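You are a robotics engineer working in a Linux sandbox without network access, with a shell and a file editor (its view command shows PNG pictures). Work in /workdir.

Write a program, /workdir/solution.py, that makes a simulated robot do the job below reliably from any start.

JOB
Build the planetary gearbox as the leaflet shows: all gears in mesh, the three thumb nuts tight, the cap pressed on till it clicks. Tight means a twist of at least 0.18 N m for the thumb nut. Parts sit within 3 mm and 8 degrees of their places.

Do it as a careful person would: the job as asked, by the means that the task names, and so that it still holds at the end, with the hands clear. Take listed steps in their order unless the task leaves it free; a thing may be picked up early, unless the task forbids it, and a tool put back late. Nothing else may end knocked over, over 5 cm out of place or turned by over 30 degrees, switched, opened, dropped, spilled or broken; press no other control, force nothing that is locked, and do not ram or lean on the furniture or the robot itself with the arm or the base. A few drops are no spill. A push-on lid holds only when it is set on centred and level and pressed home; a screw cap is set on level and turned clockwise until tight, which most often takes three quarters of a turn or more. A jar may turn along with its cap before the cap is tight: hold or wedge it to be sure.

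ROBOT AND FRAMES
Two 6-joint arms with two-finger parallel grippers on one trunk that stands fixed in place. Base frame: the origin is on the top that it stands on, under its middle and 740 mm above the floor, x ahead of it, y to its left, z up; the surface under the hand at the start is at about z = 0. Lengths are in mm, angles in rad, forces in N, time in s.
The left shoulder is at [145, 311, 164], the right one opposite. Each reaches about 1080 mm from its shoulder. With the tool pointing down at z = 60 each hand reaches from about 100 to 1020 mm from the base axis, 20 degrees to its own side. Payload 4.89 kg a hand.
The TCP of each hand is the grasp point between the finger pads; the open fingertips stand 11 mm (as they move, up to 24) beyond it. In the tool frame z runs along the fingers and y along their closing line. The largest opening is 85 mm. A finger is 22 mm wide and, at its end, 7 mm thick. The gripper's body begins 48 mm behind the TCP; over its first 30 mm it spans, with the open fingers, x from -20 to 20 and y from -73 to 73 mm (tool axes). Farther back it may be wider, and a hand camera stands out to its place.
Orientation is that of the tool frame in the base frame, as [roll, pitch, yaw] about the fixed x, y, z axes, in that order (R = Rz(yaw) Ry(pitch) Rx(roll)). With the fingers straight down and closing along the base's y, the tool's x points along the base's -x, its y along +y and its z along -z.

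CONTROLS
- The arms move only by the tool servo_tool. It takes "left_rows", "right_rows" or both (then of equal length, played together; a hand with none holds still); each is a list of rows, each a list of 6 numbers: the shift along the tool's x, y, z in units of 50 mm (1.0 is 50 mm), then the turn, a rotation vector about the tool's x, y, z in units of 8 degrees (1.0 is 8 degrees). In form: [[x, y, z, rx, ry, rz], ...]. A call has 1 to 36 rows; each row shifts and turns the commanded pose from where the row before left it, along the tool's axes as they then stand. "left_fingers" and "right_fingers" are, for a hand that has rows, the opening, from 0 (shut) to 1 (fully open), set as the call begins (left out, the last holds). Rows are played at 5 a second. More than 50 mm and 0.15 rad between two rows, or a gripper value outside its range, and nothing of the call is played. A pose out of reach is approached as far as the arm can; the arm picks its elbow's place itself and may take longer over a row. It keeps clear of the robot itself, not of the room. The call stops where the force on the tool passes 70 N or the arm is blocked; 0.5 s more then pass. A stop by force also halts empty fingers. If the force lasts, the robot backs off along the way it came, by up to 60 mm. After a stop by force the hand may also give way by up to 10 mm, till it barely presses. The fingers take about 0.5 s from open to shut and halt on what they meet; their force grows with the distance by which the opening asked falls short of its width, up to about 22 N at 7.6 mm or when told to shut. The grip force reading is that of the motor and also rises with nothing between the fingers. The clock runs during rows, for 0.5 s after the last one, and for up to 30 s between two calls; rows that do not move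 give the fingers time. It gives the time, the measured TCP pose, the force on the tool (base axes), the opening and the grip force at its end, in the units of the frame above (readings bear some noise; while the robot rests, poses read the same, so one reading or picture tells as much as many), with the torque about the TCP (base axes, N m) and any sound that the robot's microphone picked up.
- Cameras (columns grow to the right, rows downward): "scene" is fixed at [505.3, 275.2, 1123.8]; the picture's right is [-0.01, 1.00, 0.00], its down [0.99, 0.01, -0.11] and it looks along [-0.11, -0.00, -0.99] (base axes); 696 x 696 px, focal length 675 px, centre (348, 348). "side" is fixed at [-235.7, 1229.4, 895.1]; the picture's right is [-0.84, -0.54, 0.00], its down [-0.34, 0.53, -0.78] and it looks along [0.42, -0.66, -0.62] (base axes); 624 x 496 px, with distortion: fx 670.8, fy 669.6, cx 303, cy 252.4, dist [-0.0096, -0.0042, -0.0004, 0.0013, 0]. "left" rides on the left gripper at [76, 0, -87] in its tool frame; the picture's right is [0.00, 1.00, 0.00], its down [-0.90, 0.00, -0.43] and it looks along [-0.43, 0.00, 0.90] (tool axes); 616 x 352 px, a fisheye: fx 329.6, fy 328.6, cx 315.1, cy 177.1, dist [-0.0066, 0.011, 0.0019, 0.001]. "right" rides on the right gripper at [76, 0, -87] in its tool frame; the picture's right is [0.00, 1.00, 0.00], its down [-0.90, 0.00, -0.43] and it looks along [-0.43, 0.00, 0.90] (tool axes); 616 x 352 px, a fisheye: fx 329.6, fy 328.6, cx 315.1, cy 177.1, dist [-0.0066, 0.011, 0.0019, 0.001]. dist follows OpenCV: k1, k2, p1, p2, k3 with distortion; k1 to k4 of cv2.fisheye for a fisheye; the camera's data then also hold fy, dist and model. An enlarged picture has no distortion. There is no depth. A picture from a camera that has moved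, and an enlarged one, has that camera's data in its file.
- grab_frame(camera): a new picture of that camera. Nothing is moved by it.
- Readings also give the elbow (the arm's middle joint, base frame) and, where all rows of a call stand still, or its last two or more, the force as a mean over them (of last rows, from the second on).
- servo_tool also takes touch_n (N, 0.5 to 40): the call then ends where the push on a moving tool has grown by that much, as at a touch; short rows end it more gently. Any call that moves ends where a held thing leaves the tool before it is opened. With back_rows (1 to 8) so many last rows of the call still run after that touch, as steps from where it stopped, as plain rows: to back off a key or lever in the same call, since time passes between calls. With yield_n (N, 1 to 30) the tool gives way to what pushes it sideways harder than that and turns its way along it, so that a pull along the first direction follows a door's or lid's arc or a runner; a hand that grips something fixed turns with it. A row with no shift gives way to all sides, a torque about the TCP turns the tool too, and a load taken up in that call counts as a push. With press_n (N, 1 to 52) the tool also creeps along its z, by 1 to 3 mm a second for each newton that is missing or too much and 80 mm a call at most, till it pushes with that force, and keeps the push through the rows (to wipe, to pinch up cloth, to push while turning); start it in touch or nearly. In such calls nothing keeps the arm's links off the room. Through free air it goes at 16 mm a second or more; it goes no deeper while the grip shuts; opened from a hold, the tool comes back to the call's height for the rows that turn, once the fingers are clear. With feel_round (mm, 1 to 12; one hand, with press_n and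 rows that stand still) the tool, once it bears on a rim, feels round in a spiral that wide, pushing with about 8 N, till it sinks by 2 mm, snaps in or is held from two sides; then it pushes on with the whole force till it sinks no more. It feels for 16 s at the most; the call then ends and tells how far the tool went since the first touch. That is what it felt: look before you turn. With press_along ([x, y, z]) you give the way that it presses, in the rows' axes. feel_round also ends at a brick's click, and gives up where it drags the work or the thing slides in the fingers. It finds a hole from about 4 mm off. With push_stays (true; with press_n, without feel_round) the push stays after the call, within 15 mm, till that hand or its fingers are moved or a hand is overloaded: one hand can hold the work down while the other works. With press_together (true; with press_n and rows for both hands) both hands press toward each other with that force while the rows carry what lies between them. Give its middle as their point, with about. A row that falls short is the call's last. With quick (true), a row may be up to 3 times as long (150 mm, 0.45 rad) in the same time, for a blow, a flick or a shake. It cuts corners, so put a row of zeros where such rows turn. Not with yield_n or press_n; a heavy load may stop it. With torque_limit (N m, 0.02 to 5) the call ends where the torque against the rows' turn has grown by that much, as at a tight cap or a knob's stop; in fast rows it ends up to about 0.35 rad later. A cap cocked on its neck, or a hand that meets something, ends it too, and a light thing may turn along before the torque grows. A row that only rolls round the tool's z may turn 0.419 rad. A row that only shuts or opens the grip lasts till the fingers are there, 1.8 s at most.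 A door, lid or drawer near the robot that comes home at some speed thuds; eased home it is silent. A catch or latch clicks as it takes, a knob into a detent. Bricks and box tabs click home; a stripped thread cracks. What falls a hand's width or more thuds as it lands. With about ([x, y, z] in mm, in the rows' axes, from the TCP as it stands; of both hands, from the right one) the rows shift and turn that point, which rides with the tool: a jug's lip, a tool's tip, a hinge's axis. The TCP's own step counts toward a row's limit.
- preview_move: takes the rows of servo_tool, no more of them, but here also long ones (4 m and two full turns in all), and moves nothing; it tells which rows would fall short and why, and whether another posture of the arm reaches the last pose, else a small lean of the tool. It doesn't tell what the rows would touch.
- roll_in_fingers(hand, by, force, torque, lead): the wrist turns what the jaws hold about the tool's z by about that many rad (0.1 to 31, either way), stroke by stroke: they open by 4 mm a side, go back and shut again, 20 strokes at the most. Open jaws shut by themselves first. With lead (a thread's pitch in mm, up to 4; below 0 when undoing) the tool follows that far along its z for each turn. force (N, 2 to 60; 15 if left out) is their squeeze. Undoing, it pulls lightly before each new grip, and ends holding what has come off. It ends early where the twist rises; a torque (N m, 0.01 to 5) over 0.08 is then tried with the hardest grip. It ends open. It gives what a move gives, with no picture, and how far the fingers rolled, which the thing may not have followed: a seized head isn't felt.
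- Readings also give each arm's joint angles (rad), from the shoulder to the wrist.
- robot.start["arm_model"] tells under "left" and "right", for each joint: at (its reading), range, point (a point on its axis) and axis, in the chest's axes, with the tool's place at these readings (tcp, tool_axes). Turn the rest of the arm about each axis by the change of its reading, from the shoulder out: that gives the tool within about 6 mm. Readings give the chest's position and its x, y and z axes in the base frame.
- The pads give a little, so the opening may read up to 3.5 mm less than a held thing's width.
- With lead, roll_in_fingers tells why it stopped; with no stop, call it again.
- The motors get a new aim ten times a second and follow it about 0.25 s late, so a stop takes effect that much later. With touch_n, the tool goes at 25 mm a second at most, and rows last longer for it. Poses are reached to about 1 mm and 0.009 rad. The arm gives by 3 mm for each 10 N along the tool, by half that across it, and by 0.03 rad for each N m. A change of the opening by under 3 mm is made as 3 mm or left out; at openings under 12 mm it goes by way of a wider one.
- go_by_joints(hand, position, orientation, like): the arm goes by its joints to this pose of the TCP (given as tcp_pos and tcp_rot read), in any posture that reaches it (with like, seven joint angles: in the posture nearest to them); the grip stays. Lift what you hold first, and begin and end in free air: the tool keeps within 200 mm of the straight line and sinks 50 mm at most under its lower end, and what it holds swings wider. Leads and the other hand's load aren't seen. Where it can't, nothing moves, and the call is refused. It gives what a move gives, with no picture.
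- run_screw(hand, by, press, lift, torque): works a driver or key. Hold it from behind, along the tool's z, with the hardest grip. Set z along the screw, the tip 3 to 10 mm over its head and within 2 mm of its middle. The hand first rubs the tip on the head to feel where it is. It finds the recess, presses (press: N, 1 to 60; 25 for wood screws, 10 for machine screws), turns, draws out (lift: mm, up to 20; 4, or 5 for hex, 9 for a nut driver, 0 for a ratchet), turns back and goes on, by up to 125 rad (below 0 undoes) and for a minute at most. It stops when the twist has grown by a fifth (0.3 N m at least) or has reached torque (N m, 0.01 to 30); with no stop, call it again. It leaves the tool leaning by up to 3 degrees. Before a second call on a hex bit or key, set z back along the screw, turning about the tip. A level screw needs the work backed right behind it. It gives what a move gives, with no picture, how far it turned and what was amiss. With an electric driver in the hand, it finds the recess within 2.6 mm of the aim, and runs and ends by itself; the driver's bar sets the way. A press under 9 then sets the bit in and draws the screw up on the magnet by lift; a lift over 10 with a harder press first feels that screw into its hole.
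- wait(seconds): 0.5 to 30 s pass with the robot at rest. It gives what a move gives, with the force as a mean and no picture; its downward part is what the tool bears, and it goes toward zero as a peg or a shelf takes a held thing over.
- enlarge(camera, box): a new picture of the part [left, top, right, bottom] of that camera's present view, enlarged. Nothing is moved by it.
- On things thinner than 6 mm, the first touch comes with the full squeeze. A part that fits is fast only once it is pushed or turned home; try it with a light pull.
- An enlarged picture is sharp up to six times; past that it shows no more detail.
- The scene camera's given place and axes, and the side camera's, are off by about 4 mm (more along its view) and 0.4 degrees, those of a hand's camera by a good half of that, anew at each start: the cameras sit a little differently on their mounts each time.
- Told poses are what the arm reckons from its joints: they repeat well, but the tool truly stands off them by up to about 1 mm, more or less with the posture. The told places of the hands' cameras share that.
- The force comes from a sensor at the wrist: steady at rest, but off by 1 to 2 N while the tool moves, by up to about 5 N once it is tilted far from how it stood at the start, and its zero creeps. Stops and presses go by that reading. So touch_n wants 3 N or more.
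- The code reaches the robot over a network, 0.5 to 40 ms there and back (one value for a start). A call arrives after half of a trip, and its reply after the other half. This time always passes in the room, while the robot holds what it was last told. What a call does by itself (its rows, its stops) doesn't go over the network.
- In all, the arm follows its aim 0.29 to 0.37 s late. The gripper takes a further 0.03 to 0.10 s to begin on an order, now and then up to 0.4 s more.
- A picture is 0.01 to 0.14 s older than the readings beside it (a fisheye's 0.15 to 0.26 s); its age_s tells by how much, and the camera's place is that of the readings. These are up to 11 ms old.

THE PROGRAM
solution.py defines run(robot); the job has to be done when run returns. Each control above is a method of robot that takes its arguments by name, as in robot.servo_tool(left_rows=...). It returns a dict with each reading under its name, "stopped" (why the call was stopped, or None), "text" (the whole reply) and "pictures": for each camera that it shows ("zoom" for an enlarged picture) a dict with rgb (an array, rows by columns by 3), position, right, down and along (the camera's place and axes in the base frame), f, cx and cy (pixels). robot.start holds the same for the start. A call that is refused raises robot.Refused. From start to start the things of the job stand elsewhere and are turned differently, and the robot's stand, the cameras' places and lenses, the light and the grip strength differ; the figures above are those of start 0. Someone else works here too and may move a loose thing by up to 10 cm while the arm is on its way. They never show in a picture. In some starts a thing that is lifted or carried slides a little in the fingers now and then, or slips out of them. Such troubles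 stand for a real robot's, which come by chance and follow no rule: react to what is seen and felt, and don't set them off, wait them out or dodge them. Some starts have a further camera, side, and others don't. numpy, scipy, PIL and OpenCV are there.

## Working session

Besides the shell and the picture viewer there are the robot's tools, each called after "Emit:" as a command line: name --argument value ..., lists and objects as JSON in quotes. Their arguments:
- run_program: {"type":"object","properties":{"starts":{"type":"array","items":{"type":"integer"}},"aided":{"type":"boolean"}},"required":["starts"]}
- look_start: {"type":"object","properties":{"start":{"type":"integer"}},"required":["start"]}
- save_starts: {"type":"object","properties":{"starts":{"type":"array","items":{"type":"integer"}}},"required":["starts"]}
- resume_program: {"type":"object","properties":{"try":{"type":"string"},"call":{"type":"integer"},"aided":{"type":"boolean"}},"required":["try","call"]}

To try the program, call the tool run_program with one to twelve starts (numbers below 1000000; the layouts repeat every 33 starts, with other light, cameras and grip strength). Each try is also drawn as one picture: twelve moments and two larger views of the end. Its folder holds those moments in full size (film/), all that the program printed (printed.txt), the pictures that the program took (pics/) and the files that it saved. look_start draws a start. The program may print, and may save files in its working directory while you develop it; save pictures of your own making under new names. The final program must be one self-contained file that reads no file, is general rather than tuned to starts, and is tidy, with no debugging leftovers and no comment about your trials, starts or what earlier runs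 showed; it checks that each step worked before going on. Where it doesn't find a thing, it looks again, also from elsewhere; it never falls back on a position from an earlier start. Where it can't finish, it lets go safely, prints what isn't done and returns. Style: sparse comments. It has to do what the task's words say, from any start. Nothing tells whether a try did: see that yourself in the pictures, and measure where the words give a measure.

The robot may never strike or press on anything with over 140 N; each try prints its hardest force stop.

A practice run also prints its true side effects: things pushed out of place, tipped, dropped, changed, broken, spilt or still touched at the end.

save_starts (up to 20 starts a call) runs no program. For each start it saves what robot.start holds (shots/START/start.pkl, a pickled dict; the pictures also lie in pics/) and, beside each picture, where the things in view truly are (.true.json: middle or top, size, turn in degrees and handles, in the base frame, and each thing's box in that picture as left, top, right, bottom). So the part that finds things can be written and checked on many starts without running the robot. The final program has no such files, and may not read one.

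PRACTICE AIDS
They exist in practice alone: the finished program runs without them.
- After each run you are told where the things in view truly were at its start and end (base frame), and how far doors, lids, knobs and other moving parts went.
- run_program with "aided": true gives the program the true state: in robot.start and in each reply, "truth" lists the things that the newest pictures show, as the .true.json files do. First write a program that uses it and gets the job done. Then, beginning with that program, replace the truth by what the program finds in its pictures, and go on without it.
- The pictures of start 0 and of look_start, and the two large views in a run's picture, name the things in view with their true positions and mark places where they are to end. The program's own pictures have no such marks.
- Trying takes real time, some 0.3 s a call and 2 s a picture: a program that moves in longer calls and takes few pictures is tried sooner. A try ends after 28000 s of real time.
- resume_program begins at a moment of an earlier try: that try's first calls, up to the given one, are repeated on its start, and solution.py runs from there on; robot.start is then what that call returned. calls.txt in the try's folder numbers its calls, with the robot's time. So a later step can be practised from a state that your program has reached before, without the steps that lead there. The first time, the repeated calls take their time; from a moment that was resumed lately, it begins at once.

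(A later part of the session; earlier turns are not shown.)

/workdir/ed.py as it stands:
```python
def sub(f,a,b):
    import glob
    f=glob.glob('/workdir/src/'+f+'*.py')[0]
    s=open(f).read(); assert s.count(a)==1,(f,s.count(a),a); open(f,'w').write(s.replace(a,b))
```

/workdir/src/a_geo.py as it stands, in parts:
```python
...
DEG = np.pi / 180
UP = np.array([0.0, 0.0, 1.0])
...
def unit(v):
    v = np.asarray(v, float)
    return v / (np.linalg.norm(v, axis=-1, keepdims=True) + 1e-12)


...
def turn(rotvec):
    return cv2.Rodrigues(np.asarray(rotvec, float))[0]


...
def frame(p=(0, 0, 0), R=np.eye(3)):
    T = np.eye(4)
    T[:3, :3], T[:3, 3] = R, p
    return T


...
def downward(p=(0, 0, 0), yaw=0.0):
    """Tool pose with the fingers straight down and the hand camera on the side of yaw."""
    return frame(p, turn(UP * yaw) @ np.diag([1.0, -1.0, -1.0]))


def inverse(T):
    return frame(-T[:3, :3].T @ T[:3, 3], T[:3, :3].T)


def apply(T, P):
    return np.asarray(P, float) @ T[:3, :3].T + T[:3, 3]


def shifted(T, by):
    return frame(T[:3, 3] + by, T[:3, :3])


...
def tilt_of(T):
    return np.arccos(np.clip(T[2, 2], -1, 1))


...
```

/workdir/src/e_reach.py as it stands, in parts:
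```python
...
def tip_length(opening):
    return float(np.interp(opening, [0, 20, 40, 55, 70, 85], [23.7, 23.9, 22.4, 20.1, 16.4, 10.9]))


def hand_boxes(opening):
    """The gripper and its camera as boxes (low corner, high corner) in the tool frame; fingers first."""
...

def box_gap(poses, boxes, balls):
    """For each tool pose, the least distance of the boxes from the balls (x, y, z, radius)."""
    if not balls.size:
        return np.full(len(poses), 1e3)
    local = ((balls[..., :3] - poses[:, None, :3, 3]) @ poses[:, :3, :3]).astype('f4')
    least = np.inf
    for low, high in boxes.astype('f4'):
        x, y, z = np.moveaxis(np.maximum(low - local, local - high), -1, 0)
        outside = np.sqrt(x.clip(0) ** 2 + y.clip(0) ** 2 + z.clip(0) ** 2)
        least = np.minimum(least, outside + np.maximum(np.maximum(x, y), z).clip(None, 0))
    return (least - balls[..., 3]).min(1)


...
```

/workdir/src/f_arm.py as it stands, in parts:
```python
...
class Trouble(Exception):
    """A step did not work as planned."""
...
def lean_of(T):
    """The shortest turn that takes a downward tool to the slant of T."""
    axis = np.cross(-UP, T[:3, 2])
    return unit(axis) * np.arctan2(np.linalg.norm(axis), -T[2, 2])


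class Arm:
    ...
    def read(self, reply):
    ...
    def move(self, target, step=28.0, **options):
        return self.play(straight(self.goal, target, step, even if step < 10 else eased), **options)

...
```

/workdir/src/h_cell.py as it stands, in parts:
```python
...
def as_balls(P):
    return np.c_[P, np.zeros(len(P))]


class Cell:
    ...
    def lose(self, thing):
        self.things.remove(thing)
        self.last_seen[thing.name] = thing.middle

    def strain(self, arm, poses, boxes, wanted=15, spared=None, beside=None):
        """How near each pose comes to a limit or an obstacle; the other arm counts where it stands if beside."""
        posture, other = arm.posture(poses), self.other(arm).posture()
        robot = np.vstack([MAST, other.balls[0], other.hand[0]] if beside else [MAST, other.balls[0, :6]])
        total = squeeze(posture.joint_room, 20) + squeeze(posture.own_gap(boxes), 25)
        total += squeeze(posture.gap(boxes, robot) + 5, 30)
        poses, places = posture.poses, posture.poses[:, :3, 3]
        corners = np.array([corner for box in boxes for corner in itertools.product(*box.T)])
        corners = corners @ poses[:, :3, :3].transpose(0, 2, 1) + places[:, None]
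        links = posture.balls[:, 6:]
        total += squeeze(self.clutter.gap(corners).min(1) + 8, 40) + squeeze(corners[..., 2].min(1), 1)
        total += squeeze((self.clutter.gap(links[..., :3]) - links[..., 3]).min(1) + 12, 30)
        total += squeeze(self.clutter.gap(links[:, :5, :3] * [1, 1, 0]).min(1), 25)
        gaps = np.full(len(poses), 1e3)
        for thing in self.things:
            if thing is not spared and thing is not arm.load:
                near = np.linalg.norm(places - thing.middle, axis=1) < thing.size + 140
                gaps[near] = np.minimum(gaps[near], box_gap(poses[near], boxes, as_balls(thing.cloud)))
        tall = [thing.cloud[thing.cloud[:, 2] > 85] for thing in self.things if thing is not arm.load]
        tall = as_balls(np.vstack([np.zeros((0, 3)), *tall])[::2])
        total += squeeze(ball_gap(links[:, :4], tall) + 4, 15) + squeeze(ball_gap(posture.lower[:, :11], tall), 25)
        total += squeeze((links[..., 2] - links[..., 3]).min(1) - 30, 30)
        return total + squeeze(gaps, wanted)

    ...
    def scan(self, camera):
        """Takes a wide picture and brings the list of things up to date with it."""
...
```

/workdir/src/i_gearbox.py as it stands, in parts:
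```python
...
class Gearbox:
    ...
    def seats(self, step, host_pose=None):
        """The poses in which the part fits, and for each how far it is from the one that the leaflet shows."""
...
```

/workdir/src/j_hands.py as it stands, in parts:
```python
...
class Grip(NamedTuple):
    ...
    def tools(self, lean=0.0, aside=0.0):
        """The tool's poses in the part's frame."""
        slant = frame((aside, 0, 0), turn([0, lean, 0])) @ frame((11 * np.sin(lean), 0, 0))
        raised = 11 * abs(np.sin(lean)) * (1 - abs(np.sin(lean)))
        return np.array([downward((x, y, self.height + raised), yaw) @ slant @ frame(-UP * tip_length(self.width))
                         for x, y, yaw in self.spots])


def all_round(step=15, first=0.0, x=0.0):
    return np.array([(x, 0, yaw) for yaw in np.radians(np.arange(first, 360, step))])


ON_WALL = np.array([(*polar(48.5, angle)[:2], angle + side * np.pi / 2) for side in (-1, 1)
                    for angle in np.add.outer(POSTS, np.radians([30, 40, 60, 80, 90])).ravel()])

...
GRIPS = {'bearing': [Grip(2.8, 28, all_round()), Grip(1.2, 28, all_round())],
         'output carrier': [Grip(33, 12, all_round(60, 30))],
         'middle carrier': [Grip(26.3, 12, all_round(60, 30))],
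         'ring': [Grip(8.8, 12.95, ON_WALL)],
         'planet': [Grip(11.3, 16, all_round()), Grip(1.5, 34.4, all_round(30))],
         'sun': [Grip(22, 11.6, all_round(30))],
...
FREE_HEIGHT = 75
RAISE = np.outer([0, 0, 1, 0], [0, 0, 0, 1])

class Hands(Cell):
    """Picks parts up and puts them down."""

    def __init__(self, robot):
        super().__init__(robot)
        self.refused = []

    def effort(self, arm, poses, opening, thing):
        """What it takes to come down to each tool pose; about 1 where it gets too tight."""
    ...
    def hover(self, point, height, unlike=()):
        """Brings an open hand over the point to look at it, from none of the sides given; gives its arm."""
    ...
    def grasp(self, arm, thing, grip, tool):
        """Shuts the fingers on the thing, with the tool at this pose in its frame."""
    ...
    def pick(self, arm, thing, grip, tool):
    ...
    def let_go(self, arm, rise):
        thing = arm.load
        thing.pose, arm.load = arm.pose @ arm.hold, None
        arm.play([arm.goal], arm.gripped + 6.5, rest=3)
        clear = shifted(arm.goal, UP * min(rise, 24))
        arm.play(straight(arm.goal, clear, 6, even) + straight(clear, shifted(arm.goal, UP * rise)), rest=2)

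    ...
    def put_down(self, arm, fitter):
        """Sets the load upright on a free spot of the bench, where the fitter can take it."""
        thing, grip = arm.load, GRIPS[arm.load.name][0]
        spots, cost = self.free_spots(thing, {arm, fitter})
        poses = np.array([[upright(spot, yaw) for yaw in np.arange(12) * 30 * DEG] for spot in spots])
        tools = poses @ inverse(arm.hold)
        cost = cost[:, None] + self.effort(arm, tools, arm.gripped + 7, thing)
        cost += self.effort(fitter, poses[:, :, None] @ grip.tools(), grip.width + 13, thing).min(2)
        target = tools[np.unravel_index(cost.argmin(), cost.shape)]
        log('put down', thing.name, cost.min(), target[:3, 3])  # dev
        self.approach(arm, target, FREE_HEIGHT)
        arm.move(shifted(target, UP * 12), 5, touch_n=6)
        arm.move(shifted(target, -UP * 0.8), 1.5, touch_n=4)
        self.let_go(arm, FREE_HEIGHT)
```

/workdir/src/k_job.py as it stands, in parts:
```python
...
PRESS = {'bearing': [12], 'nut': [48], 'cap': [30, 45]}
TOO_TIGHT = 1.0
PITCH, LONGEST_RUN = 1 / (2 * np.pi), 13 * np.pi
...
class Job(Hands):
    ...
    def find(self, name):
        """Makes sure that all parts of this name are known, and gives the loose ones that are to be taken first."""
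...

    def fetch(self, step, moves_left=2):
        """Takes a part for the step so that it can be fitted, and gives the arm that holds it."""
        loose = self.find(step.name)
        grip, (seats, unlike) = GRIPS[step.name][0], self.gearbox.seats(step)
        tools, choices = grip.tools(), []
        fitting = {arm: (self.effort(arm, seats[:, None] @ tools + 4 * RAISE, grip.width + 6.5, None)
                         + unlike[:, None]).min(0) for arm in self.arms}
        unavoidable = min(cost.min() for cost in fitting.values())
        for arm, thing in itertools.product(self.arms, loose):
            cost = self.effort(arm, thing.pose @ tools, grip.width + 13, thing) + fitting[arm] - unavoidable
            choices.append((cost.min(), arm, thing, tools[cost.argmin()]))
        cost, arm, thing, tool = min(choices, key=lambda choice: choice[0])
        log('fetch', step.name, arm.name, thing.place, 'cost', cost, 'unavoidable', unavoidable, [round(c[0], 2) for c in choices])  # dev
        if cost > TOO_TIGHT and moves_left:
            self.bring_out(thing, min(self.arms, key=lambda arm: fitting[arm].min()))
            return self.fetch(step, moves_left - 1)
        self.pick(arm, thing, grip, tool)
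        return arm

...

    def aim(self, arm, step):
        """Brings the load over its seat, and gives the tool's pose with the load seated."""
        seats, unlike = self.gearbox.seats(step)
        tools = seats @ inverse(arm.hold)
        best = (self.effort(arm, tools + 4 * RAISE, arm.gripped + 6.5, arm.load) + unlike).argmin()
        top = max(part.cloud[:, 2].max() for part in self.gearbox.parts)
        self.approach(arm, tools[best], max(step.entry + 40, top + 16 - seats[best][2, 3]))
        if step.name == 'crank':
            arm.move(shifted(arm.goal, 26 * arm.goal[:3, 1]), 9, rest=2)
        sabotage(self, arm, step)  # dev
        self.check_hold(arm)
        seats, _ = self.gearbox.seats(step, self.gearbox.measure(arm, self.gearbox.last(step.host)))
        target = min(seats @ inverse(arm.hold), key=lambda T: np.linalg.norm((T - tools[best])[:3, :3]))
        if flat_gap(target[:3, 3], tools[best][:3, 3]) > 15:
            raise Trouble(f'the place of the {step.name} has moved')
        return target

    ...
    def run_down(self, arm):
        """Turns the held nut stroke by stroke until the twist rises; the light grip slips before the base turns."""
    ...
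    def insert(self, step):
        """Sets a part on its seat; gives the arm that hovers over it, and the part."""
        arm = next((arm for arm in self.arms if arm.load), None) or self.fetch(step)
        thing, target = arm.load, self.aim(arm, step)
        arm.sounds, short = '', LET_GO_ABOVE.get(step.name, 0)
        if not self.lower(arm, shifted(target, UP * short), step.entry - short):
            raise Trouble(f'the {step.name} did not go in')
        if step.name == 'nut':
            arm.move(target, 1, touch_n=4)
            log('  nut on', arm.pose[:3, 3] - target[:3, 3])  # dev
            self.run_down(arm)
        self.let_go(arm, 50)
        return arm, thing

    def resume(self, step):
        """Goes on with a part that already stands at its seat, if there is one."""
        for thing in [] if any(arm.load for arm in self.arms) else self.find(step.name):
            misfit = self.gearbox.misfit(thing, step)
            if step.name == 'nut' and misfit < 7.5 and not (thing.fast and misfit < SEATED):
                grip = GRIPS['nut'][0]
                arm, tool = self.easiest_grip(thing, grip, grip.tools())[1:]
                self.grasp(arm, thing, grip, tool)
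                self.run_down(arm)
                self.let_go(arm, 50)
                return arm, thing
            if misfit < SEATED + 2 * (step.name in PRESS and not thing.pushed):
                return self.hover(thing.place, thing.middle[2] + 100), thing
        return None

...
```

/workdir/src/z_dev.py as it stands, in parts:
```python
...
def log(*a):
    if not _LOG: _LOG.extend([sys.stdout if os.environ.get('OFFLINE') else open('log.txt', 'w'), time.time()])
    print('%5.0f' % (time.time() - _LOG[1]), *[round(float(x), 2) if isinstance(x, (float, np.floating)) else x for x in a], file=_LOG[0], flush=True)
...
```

View /workdir/view/m.png

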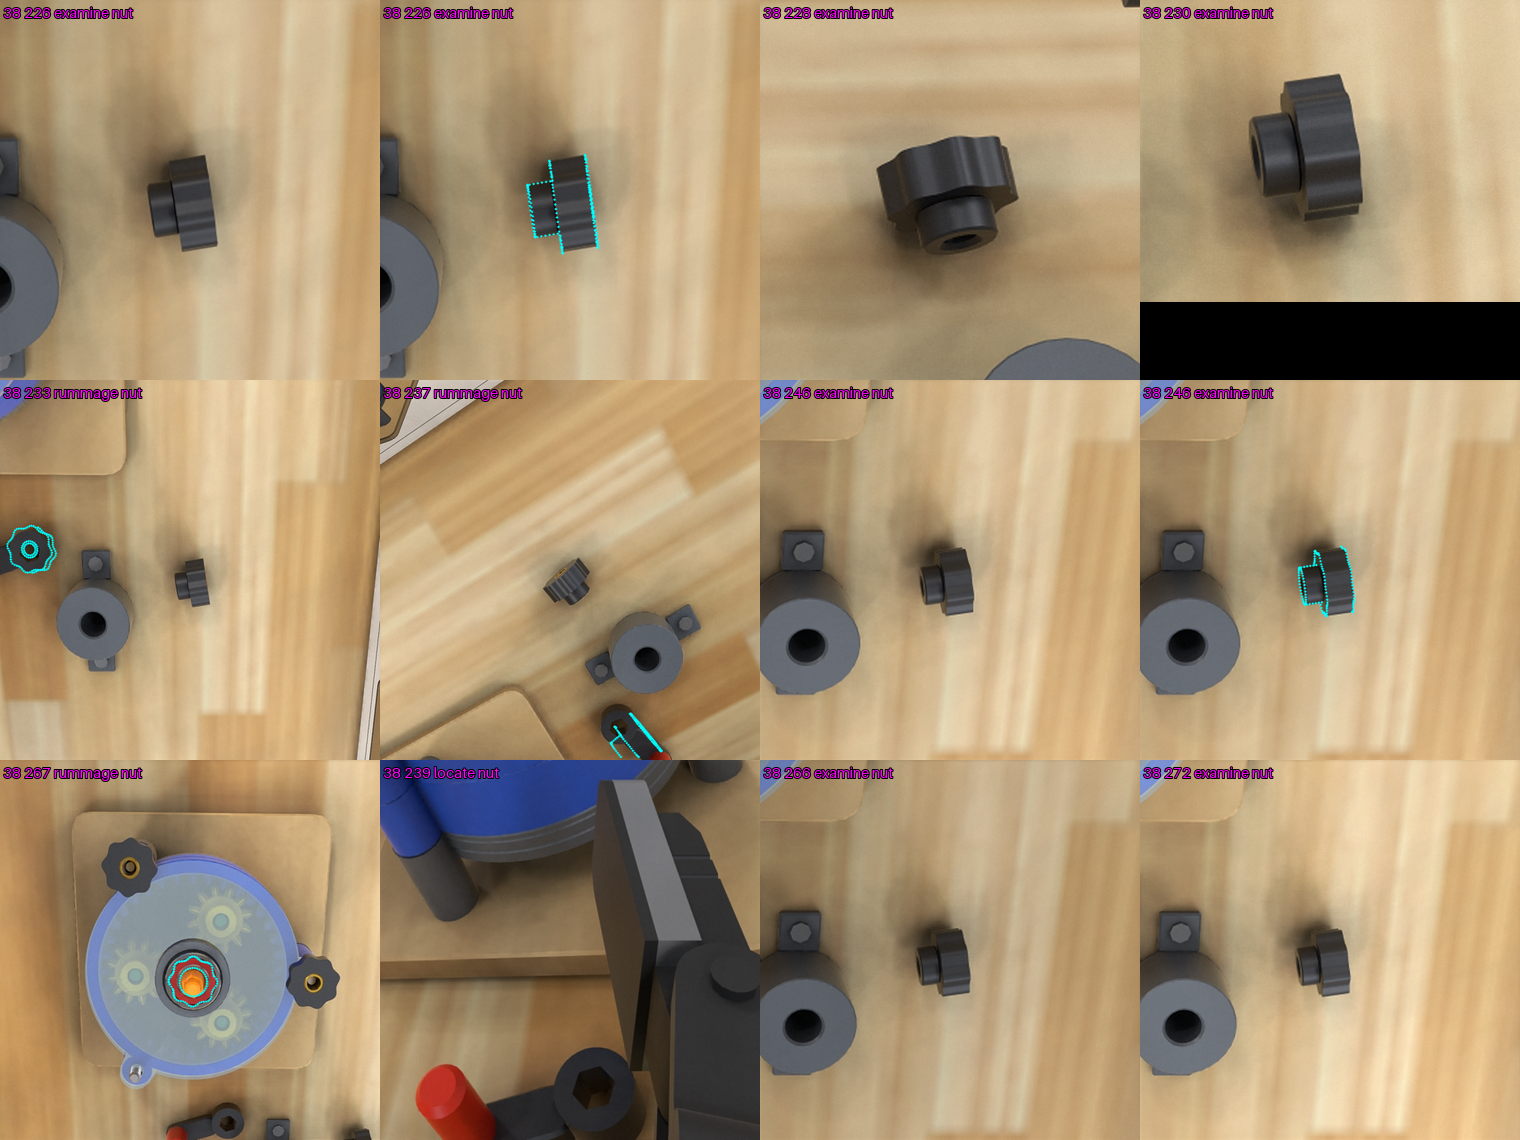

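```bash
cd /workdir && grep -n "STEP 16" -A14 runs/027_start110/log.txt | grep -v "  play\|park" | cut -c1-200; grep -n "nut" runs/027_start110/log.txt | grep "examine\|gone" | awk -F"'nut', " '{split($2,a,")"); if (a[1]>0.5 || $0~/gone/) print}' | cut -c1-200; echo; sed -n '/STEP 14/,/STEP 17/p' runs/027_start111/log.txt | grep -v "  play\|park\|twist\|gearbox\|travel" | cut -c1-170
```

```text
653: 2592 === STEP 16 nut call 541
654- 2592 fetch nut right [453.14 -74.83  16.99] cost 20564.37 unavoidable 0.07 [np.float64(20587.73), np.float64(20564.37)]
655- 2592 bring out nut right 15549.24 [44.35 18.37 -0.  ] [-2.22  5.35 15.89]
656- 2592 TROUBLE the nut cannot be taken where it lies
658- 2597 examine 201 scene [454.8 -77.5   8.5] [('nut', 0.83), ('bearing', 0.0)] [454.44 -77.97  -0.01] 32.98
659- 2599 examine 202 scene [ 88.7  -94.28   6.  ] [('cap', 0.11)] [ 81.18 -91.76  -0.  ] 0.0
660- 2599 fetch nut right [454.44 -77.97  -0.01] cost 0.14 unavoidable 0.07 [np.float64(0.27), np.float64(0.14)]
661- 2600 travel right [454.44 -77.97  98.57] yaw -169.52 extra 0.0 24
663- 2609 locate 204 nut 0.94 0.94 moved [0.35 2.86 0.08] free z 0.1 tilt 0.06 [454.8  -75.11   0.07] 33.42
665- 2614 locate 205 nut 0.91 0.91 moved [0.1  0.03 0.22] free z 0.32 tilt 0.11 [454.9  -75.08   0.3 ] 33.49
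11:   38 examine 7 left [387.65 112.97   8.5 ] [('nut', 0.9), ('bearing', 0.0)] [389.85 112.77  -0.04] 7.8
12:   42 examine 8 left [454.67 -76.41   8.5 ] [('nut', 0.93), ('bearing', 0.0)] [456.53 -75.24  -0.03] 32.82
32:  138 examine 28 right [ 273.08 -403.03    8.5 ] [('nut', 0.92), ('bearing', 0.0)] [ 271.17 -400.87    0.02] -5.83
389: 1300 gone nut [456.53 -75.24  -0.03]
390: 1303 examine 142 right [456.53 -75.24   8.47] [('nut', 0.75)] [453.14 -74.83  16.99] -149.85
658: 2597 examine 201 scene [454.8 -77.5   8.5] [('nut', 0.83), ('bearing', 0.0)] [454.44 -77.97  -0.01] 32.98

 1716 === STEP 14 nut call 418
 1716 fetch nut left [490.87 245.56  -0.05] cost 0.12 unavoidable 0.06 [np.float64(0.12), np.float64(0.67), np.float64(0.24), np.float64(0.55), np.float64(0.95), np.float
 1725 locate 185 nut 0.94 0.94 moved [-3.51  0.84 -0.44] free z -0.67 tilt 0.09 [487.36 246.4   -0.49] 38.09
 1732 locate 186 nut 0.91 0.91 moved [-0.1   0.    0.13] free z -0.45 tilt 0.17 [487.26 246.4   -0.36] 38.13
 1746 hold 187 nut 0.78 0.79 [ 0.06  0.11 -0.04  0.38 -0.26 -0.05] [ 0.06  0.08 -0.03  0.77 -0.29  0.1 ]
 1754 TROUBLE the left arm did not get there: stopped in row 19 (left hand): the held thing left the tool; the commanded pose is now the measured one
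 1767 examine 189 left [507.94  89.33   8.5 ] [('nut', 0.76), ('bearing', 0.0)] [500.39  83.6    5.93] 6.7
 1767 fetch nut left [ 473.9  -119.16   -0.04] cost 0.24 unavoidable 0.06 [np.float64(0.67), np.float64(0.24), np.float64(17.38), np.float64(0.95), np.float64(0.29), np.f
 1779 locate 191 nut 0.94 0.94 moved [ 3.11  2.94 -0.34] free z -0.53 tilt 0.14 [ 477.02 -116.22   -0.38] 27.41
 1786 locate 192 nut 0.92 0.92 moved [-0.41  0.19  0.17] free z -0.25 tilt 0.04 [ 476.61 -116.03   -0.21] 27.36
 1800 hold 193 nut 0.82 0.82 [-0.23  0.08 -0.03  0.18 -0.02 -0.15] [-0.23  0.07 -0.03  0.36 -0.04 -0.07]
 1811 hold 194 nut 0.85 0.85 [ 0.05  0.01 -0.09  0.1  -0.04  0.01] [ 0.08  0.01 -0.13  0.19 -0.01  0.05]
 1824   lower 0 left [-0.34 -0.08 -1.25]
 1830   nut on [-0.34 -0.08  6.25]
 1830 range -220.0 110.0
 1841   stroke 1.92 [ 0.22 -0.02  0.04] [-0.8 -0.7  2.3] 25.5
 1886   stroke 7.68 [0.03 0.05 0.02] [-0.4  0.   2.2] 25.3
 1924   stroke 13.44 [0.17 0.   0.04] [-0.6 -0.8  2.6] 25.3
 1958   stroke 19.2 [0.   0.02 0.04] [ 0.2  0.  -0.5] 25.5
 1983   stroke end 22.36 [ 0.06  0.11 -0.01] [ 0.4 -0.1  0.6] 25.3
 1990   seat nutyaw 32.51 z 101.5 score 0.92 hand -172.4
 2001 inspect 198 nut 0.95 [-0.44  0.63  2.45] 0.11 level 0.94 [0.59 0.48 0.  ]
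 2030   pushed [ 0.69 -0.66  3.04] 
 2140   tight [0.05 0.06 0.05 0.05 0.04 0.03 0.04 0.01 0.05 0.03 0.01 0.04 0.05 0.05 0.04] nutyaw 9.44 z 101.03 score 0.87 hand -17.59
 2160 inspect 201 nut 0.92 [ 0.55  0.32 -0.26] 0.06 level 0.92 [0.66 0.35 0.  ]
 2160 TROUBLE the nut is not seated
 2176 locate 203 nut 0.95 0.01 moved [  43.28  -26.39 -101.25] free z 101.3 tilt 0.13 [341.61 152.2   -0.02] 125.25
 2181 locate 204 nut 0.96 0.04 moved [  48.22  -30.01 -101.39] free z 101.47 tilt 0.07 [346.99 148.6   -0.09] 126.35
 2193 range -170.0 160.0
 2217   stroke 2.79 [ 0.14 -0.02  0.04] [-0.7 -0.4  2.1] 25.5
 2260   stroke 8.55 [0.21 0.04 0.03] [-0.2 -0.9  2.3] 25.3
 2299   stroke end 12.66 [ 0.08 -0.03 -0.03] [ 0.3 -0.4 -0.4] 25.3
 2310   seat nutyaw 12.74 z 96.69 score 0.93 hand -172.17
 2321 inspect 207 nut 0.95 [-0.48  0.19  0.02] 0.24 level 0.95 [-0.5   0.24  0.  ]
 2355   pushed [ 1.19 -0.22  0.36] 
 2448   tight [0.08 0.07 0.15 0.2  0.19 0.14 0.25 0.32 0.17 0.13 0.31 0.42] nutyaw 1.85 z 99.03 score 0.92 hand -48.7
 2468 inspect 210 nut 0.93 [-0.55  0.13  0.24] 0.14 level 0.93 [-0.59  0.04  0.  ]
 2468 === STEP 15 nut call 533
 2468 fetch nut left [514.96 147.23  -0.06] cost 0.67 unavoidable 0.03 [np.float64(0.67), np.float64(17.38), np.float64(0.99), np.float64(20.63)]
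 2481 locate 212 nut 0.92 0.92 moved [ 3.21 -0.81 -0.26] free z -0.47 tilt 0.29 [518.17 146.42  -0.32] 14.48
 2488 locate 213 nut 0.92 0.92 moved [-0.07  0.1   0.14] free z -0.25 tilt 0.22 [518.1  146.53  -0.18] 14.51
 2500 hold 214 nut 0.76 0.76 [ 0.1   0.1   0.04  0.15 -0.33  0.02] [ 0.09  0.09  0.05  0.32 -0.36  0.09]
 2510 hold 215 nut 0.91 0.91 [ 0.09  0.01 -0.11  0.11  0.1   0.01] [ 0.13  0.   -0.16  0.22  0.14  0.06]
 2522   lower 0 left [-0.23  0.03 -1.39]
 2529   nut on [-0.23  0.03  6.11]
 2529 range -260.0 70.0
 2540   stroke 1.22 [0.18 0.13 0.04] [-2.8  3.7  0.9] 25.5
 2573   stroke 6.98 [0.15 0.03 0.03] [-0.4  3.3  3. ] 25.3
 2604   stroke 12.74 [0.13 0.06 0.03] [-0.3  2.7  2.5] 25.5
 2638   stroke 18.5 [0.11 0.02 0.03] [-0.5 -0.1  2.3] 25.3
 2670   stroke 24.26 [0.22 0.02 0.03] [-0.3 -1.   2.8] 25.3
 2711   stroke 30.02 [0.16 0.04 0.05] [-0.4 -0.4  1.8] 25.5
 2746   stroke 35.78 [ 0.03 -0.08  0.02] [ 0.8 -0.5 -0.6] 25.3
 2767   stroke end 36.87 [ 0.08  0.09 -0.07] [0.5 1.4 0.1] 25.3
 2773   seat nutyaw 37.07 z 99.42 score 0.91 hand 177.27
 2781 inspect 219 nut 0.92 [-1.04  0.16  0.17] 0.03 level 0.92 [-0.96  0.16  0.  ]
 2813   pushed [ 0.62 -0.23  0.94] 
 2877   tight [0.09 0.06 0.04 0.13 0.07 0.27 0.4  0.4  0.4 ] nutyaw 27.33 z 98.88 score 0.84 hand -90.41
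 2892 inspect 222 nut 0.89 [-0.73  0.   -0.48] 0.19 level 0.89 [-0.68  0.24  0.  ]
 2892 === STEP 16 nut call 590
 2892 fetch nut left [500.39  83.6    5.93] cost 17.36 unavoidable 0.06 [np.float64(17.36), np.float64(20.52)]
 2892 bring out nut left 1.33 [ 18.37 -44.35   0.  ] [ 5.35  2.22 15.89]
 2905 locate 224 nut 0.82 0.23 moved [ 5.22  6.63 -5.74] free z 5.84 tilt 52.78 [505.61  90.23   0.19] 5.64
 2911 locate 225 nut 0.77 0.17 moved [ 4.99  6.34 -6.13] free z 5.8 tilt 52.82 [505.95  90.59  -0.29] 8.33
 2921 hold 226 nut 0.65 0.66 [ 0.28  0.19  0.12  0.14  0.21 -0.22] [0.24 0.16 0.2  0.68 0.22 0.17]
 2922 put down nut 0.3 [376.41  36.38  32.74]
 2946 fetch nut left [375.58  25.92   0.09] cost 0.13 unavoidable 0.06 [np.float64(0.13), np.float64(0.26)]
 2960 locate 228 nut 0.93 0.92 moved [ 0.25  0.16 -0.5 ] free z -0.56 tilt 0.13 [375.83  26.08  -0.4 ] -121.17
 2967 locate 229 nut 0.92 0.92 moved [-0.41  0.11  0.04] free z -0.41 tilt 0.09 [375.42  26.19  -0.37] -121.2
 2983 hold 230 nut 0.81 0.81 [-0.25  0.02  0.    0.11 -0.02  0.03] [-0.26  0.01  0.01  0.21 -0.02  0.06]
 2992 hold 231 nut 0.8 0.8 [ 0.03  0.01 -0.06  0.01 -0.04 -0.03] [ 0.04  0.01 -0.08  0.01 -0.03 -0.03]
 3008   lower 0 left [-0.37  0.33 -1.09]
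 3016   nut on [-0.37  0.33  6.31]
 3016 range -10.0 320.0
 3055   stroke 5.59 [0.04 0.13 0.05] [-3.   0.4  3.6] 25.5
 3078   stroke end 6.12 [ 0.11  0.11 -0.01] [ 1.4 -2.  -0.1] 25.3
 3087   seat nutyaw 32.43 z 104.77 score 0.92 hand -157.22
 3099 inspect 235 nut 0.94 [-0.63  0.41  5.04] 0.17 level 0.81 [ 1.18 -0.39  0.  ]
 3099 TROUBLE the nut is not seated
 3114 locate 237 nut 0.93 0.0 moved [   8.01   50.32 -103.94] free z 103.93 tilt 0.08 [219.42 175.11   0.  ] 148.6
 3121 locate 238 nut 0.93 0.0 moved [   9.39   57.49 -103.93] free z 104.49 tilt 0.08 [220.6  182.79   0.  ] 148.55
 3134 range -40.0 290.0
 3161   stroke 5.06 [0.08 0.12 0.03] [-3.4  0.4  3.4] 25.5
 3207   stroke end 8.94 [ 0.04  0.   -0.02] [ 0.1 -0.6  0.1] 25.3
 3213   seat nutyaw 0.4 z 102.72 score 0.92 hand -154.87
 3222 inspect 241 nut 0.95 [-0.79  0.53  4.01] 0.15 level 0.86 [ 0.66 -0.2   0.  ]
 3222 TROUBLE the nut is not seated
 3234 locate 243 nut 0.93 0.03 moved [  17.25  -47.03 -103.02] free z 102.79 tilt 0.19 [228.04  78.26  -0.01] 41.42
 3240 locate 244 nut 0.92 0.05 moved [  20.47  -54.43 -102.88] free z 102.81 tilt 0.19 [231.03  70.91  -0.09] 43.87
 3251 range -190.0 130.0
 3270   stroke 2.27 [0.17 0.21 0.04] [-4.5  0.   2.5] 25.5
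 3313   stroke 7.85 [0.18 0.11 0.04] [ 0.1 -0.9  3. ] 25.5
 3342   stroke end 11.76 [0.03 0.13 0.  ] [ 1.3 -0.6 -1. ] 25.3
 3350   seat nutyaw 41.85 z 100.99 score 0.93 hand -165.18
 3363 inspect 247 nut 0.95 [-0.79  0.42  2.07] 0.13 level 0.94 [0.05 0.19 0.  ]
 3399   pushed [ 0.23 -0.71  3.08] 
 3514   tight [ 0.03  0.05  0.03  0.01  0.03  0.04  0.04  0.04  0.04  0.02 -0.02  0.02  0.04  0.04  0.03] nutyaw 18.85 z 100.66 score 0.84 hand -10.43
 3534 inspect 250 nut 0.91 [-0.58  0.28  1.66] 0.06 level 0.91 [-1.27  0.17  0.  ]
 3534 TROUBLE the nut is not seated
 3552 locate 252 nut 0.92 0.0 moved [  32.41   37.28 -100.81] free z 100.59 tilt 0.04 [243.24 161.81   0.  ] 116.24
 3557 locate 253 nut 0.93 0.0 moved [  37.51   42.76 -100.59] free z 100.63 tilt 0.15 [248.54 167.7    0.  ] 116.26
 3568 range -80.0 250.0
 3593   stroke 4.36 [0.14 0.03 0.04] [-4.4 -0.1  2.8] 25.5
 3628   stroke end 8.31 [-0.01  0.   -0.04] [-0.3  0.7 -0.7] 25.3
 3634   seat nutyaw 40.5 z 99.2 score 0.93 hand -163.06
 3643 inspect 256 nut 0.95 [-0.67  0.49  0.33] 0.15 level 0.95 [-0.54  0.48  0.  ]
 3673   pushed [-0.54 -0.93  1.11] 
 3702   tight [0.23 0.31 0.45 0.41] nutyaw 29.48 z 99.2 score 0.83 hand -122.38
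 3716 inspect 259 nut 0.93 [-0.72  0.38 -0.11] 0.26 level 0.93 [-0.73  0.48  0.  ]
 3716 === STEP 17 crank call 729
```

```bash
cd /workdir && for f in runs/027*/log.txt; do echo -n "${f:14:3} "; grep "tight \[" $f | sed 's/.*tight//; s/nutyaw.*//' | tr -d '\n' | sed 's/  */ /g; s/0\././g'; echo; done; grep -h "passed its limit" runs/027*/log.txt | cut -c1-170
```

```text
100  [ .03 .08 .06 .28 .18 .21 .18 .07 .31 .31 .26 -.02 .33 .31 .3 ] [-.02 -.1 .19 .19 .26 .32 .37] [.2 .35 .46 .07 .36] 
101  [.13 .2 .14 .21 .32 .33 .39] [.15 .15 .11 .17 .02 .17 .22 .38 .43 .46] [.16 .22 .28 .46 .43] 
102  [ .04 .02 .07 .11 .2 .23 .08 -.01 -.02 .16 .19 .18 .16 .16 .14] [.18 .31 .31 .09 .29 .31] [.17 .33 .29 .3 .18 .23] [.06 .05 .13 .18 .23 .29 .33 .37] 
103  [.11 .12 .24 .34 .17 .19 .21 .35 .3 .45] [ .01 . -.01 .15 .17 .21 .2 .22 .36 .31 .4 ] [.15 .3 .35 .34 .3 ] 
106  [.03 .02 .16 .18 .12 .17 .18 .2 .12 .25 .2 .31 .23 .27 .23] [ .05 .16 .18 -.01 .25 .29 .18 .24 .2 .3 .26 .4 ] [.13 .31 .4 .35 .42] 
107  [ .06 .09 -.05 .15 .16 .25 .35 .12 .36 .17 .16 .24 .26 .3 .26] [.07 .13 .12 .19 .11 .17 .3 .18 .24 .29 .21 .39] [.11 .19 .34 .34 .29 .41] 
108  [-.01 -.01 .18 .15 .24 .2 .34 .11 .29 .28 .22 .15 .17 -.02] [.12 .17 .23 .17 .25 .31 .37] [.05 .16 .22 .24 .3 .2 .21 .17 .33 .35 .26] [.25 .3 .26 .23 .23 .35] 
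109  [.05 .13 .1 .11 .05 .24 .17 .38 .34 .26] [.02 .04 .17 .24 .15 .39 .43] [.14 .35 .45 .45] 
110  [.09 .09 .15 .11 .2 .39 .15 .35 .22] [.05 .12 .14 .21 .27 .4 .43] [.2 .32 .41 .34 .23] 
111  [.05 .06 .05 .05 .04 .03 .04 .01 .05 .03 .01 .04 .05 .05 .04] [.08 .07 .15 .2 .19 .14 .25 .32 .17 .13 .31 .42] [.09 .06 .04 .13 .07 .27 .4 .4 .4 ] [ .03 .05 .03 .01 .03 .04 .04 .04 .04 .02 -.02 .02 .04 .04 .03] [.23 .31 .45 .41] 
38/  [.1 .13 .07 .18 .07 .32 .4 .23 .42] [.17 .19 .2 .24 .28 .39 .46] 
39/  [.09 .07 .26 .37 .35 .25 .32] [ .02 .06 .14 .17 .18 .16 .31 -.1 .41 .34 .38] [.1 .15 .3 .36 .4 ] 
 2695   play right 6 {'press_n': 48} [179.2  10.2 140.2] err [0.95 0.17 8.59] F [-0.7 -0.8  2.7] w 16.8 stopped in row 6 (right hand): the force on the tool passed its li
 2821   play left 2 {'press_n': 48} [279.9 253.1 140.7] err [ 2.07 -2.09 14.8 ] F [ 0.8 -1.8  2.6] w 17.3 stopped in row 2 (left hand): the force on the tool passed its l
```

```bash
cd /workdir && grep -h "stroke end" runs/027*/log.txt runs/025*/log.txt | awk '{printf "%s ", $4}'; echo; PYTHONPATH=. python3 - <<'EOF'
from ed import sub
sub('j_','''                         for x, y, yaw in self.spots])


def all_round''','''                         for x, y, yaw in self.spots])

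    def across(self, lean, aside):
        """Poses at any slant, for a part that has fallen over."""
        slant = frame(R=turn([0, lean, 0])) @ frame((aside, 0, 3 - tip_length(self.width)))
        return np.array([downward((x, y, self.height + 3), yaw) @ slant for x, y, yaw in self.spots])


def all_round''')
sub('j_','''class Hands(Cell):''','''def setting_down(thing, tool, width):
    """The pose in which a part that the tool holds so is let go of, as upright and low as can be, and its cost."""
    lean = lean_of(tool)
    slant = np.linalg.norm(lean)
    tilt = slant - 45 * DEG if slant > 53 * DEG else 0.0
    T = frame(R=turn(-unit(lean) * tilt))
    T = shifted(T, -UP * apply(T, thing.shape.points)[:, 2].min() * bool(tilt))
    fall = max(0.0, 1 - apply(T @ tool, corners_of(hand_boxes(width + 7)))[:, 2].min())
    return shifted(T, UP * fall), 0.6 * (slant - tilt) ** 2 + tilt + fall / 30


class Hands(Cell):''')
sub('j_','''        """Sets the load upright on a free spot of the bench, where the fitter can take it."""
        thing, grip = arm.load, GRIPS[arm.load.name][0]
''','''        """Sets the load on a free spot of the bench, where the fitter can take it."""
        thing, grip = arm.load, GRIPS[arm.load.name][0]
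        released, _ = setting_down(thing, inverse(arm.hold), arm.gripped)
''')
sub('j_','''        tools = poses @ inverse(arm.hold)
        cost = cost[:, None]''','''        tools = poses @ released @ inverse(arm.hold)
        cost = cost[:, None]''')
sub('j_','''        arm.move(shifted(target, -UP * 0.8), 1.5, touch_n=4)
        self.let_go(arm, FREE_HEIGHT)
''','''        arm.move(shifted(target, -UP * 0.8), 1.5, touch_n=4)
        self.let_go(arm, FREE_HEIGHT)
        if released[2, 3] > 1:
            self.lose(thing)
            self.scan(self.hover(thing.middle, 330))
''')
sub('e_','''def box_gap(''','''def corners_of(boxes):
    return np.array([corner for box in boxes for corner in itertools.product(*box.T)])


def box_gap(''')
sub('h_','''        corners = np.array([corner for box in boxes for corner in itertools.product(*box.T)])
        corners = corners @ poses''','''        corners = corners_of(boxes) @ poses''')
s=open('src/k_job.py').read()
i=s.index('    def fetch(self'); j=s.index('    def aim(self')
s=s[:i]+'''    def fetch(self, step):
        """Takes a part for the step so that it can be fitted, and gives the arm that holds it."""
        grip, (seats, unlike) = GRIPS[step.name][0], self.gearbox.seats(step)
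        for limit in (TIGHT, TIGHT, TOO_TIGHT, TOO_TIGHT):
            loose, tools, choices = self.find(step.name), grip.tools(), []
            fitting = {arm: (self.effort(arm, seats[:, None] @ tools + 4 * RAISE, grip.width + 6.5, None)
                             + unlike[:, None]).min(0) for arm in self.arms}
            fitter = min(self.arms, key=lambda arm: fitting[arm].min())
            for arm, thing in itertools.product(self.arms, loose):
                cost = self.effort(arm, thing.pose @ tools, grip.width + 13, thing) + fitting[arm]
                choices.append((cost.min() - fitting[fitter].min(), arm, thing, tools[cost.argmin()]))
            cost, arm, thing, tool = min(choices, key=lambda choice: choice[0])
            log('fetch', step.name, arm.name, thing.place, 'cost', cost, 'unavoidable', fitting[fitter].min(), 'tilt', tilt_of(thing.pose) / DEG)  # dev
            if cost < limit:
                self.pick(arm, thing, grip, tool)
                return arm
            self.bring_out(thing, fitter)
        raise Trouble(f'the {step.name} will not stand upright')

    def easiest_grip(self, thing, grip, tools, extra=0.0):
        """Which arm takes the thing most easily, and with which of the tool poses, as (effort, arm, grip, pose)."""
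        cost = np.array([self.effort(arm, thing.pose @ tools, grip.width + 13, thing) for arm in self.arms]) + extra
        which, best = np.unravel_index(cost.argmin(), cost.shape)
        return cost.min(), self.arms[which], grip, tools[best]

    def bring_out(self, thing, fitter):
        """Takes a part from where or how it cannot be taken for fitting, and stands it on a free spot."""
        slants = [(lean, 0) for lean in range(-48, 49, 16)] + [(-16, 4), (0, 4), (0, -4), (16, -4)]
        choices = [(TOO_TIGHT, None, None, None)]
        for grip in GRIPS[thing.name]:
            ways = [(tool, abs(aside) / 50) for lean, aside in slants for tool in grip.tools(lean * DEG, aside)]
            if tilt_of(thing.pose) > 30 * DEG:
                for lean, aside in itertools.product(range(-150, 151, 15), (-7.5, -4, 0, 4, 7.5)):
                    tools = grip.across(lean * DEG, aside)
                    clear = box_gap(tools, hand_boxes(grip.width + 3), as_balls(thing.shape.cloud)) > 0
                    ways += [(tool, abs(aside) / 50) for tool in tools[clear]]
            ways = [(tool, extra + setting_down(thing, tool, grip.width)[1]) for tool, extra in ways
                    if (thing.pose @ tool)[2, 2] < -0.4 and abs((thing.pose @ tool)[2, 1]) < 0.45]
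            if ways:
                choices.append(self.easiest_grip(thing, grip, *map(np.array, zip(*ways))))
        cost, arm, grip, tool = min(choices, key=lambda choice: choice[0])
        if arm is None:
            self.lose(thing)
            raise Trouble(f'the {thing.name} cannot be taken where it lies')
        log('bring out', thing.name, arm.name, cost, 'tilt', tilt_of(thing.pose) / DEG, np.linalg.norm(lean_of(tool)) / DEG, apply(tool, 24 * UP))  # dev
        self.pick(arm, thing, grip, tool)
        self.put_down(arm, fitter)

'''+s[j:]
s=s.replace('TOO_TIGHT = 1.0','TIGHT, TOO_TIGHT = 1.0, 3.5')
s=s.replace('''                arm, tool = self.easiest_grip(thing, grip, grip.tools())[1:]
                self.grasp(arm, thing, grip, tool)
                self.run_down(arm)
''','''                _, arm, _, tool = self.easiest_grip(thing, grip, grip.tools())
                self.grasp(arm, thing, grip, tool)
                self.run_down(arm, misfit)
''')
s=s.replace('''            self.run_down(arm)
''','''            self.run_down(arm, THREAD)
''')
open('src/k_job.py','w').write(s)
EOF
```

```text
38.07 36.94 37.81 38.12 36.81 37.7 37.79 0.03 36.74 38.14 36.6 37.72 37.66 37.37 37.81 37.66 36.81 37.54 37.89 0.01 10.3 26.68 37.77 38.11 36.76 37.63 37.95 37.25 37.8 22.36 12.66 36.87 6.12 8.94 11.76 8.31 38.05 37.03 37.96 36.77 37.58 37.82 36.65 37.55 19.94 17.13 3.54 21.41 10.01 37.93 36.88 37.57 
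```

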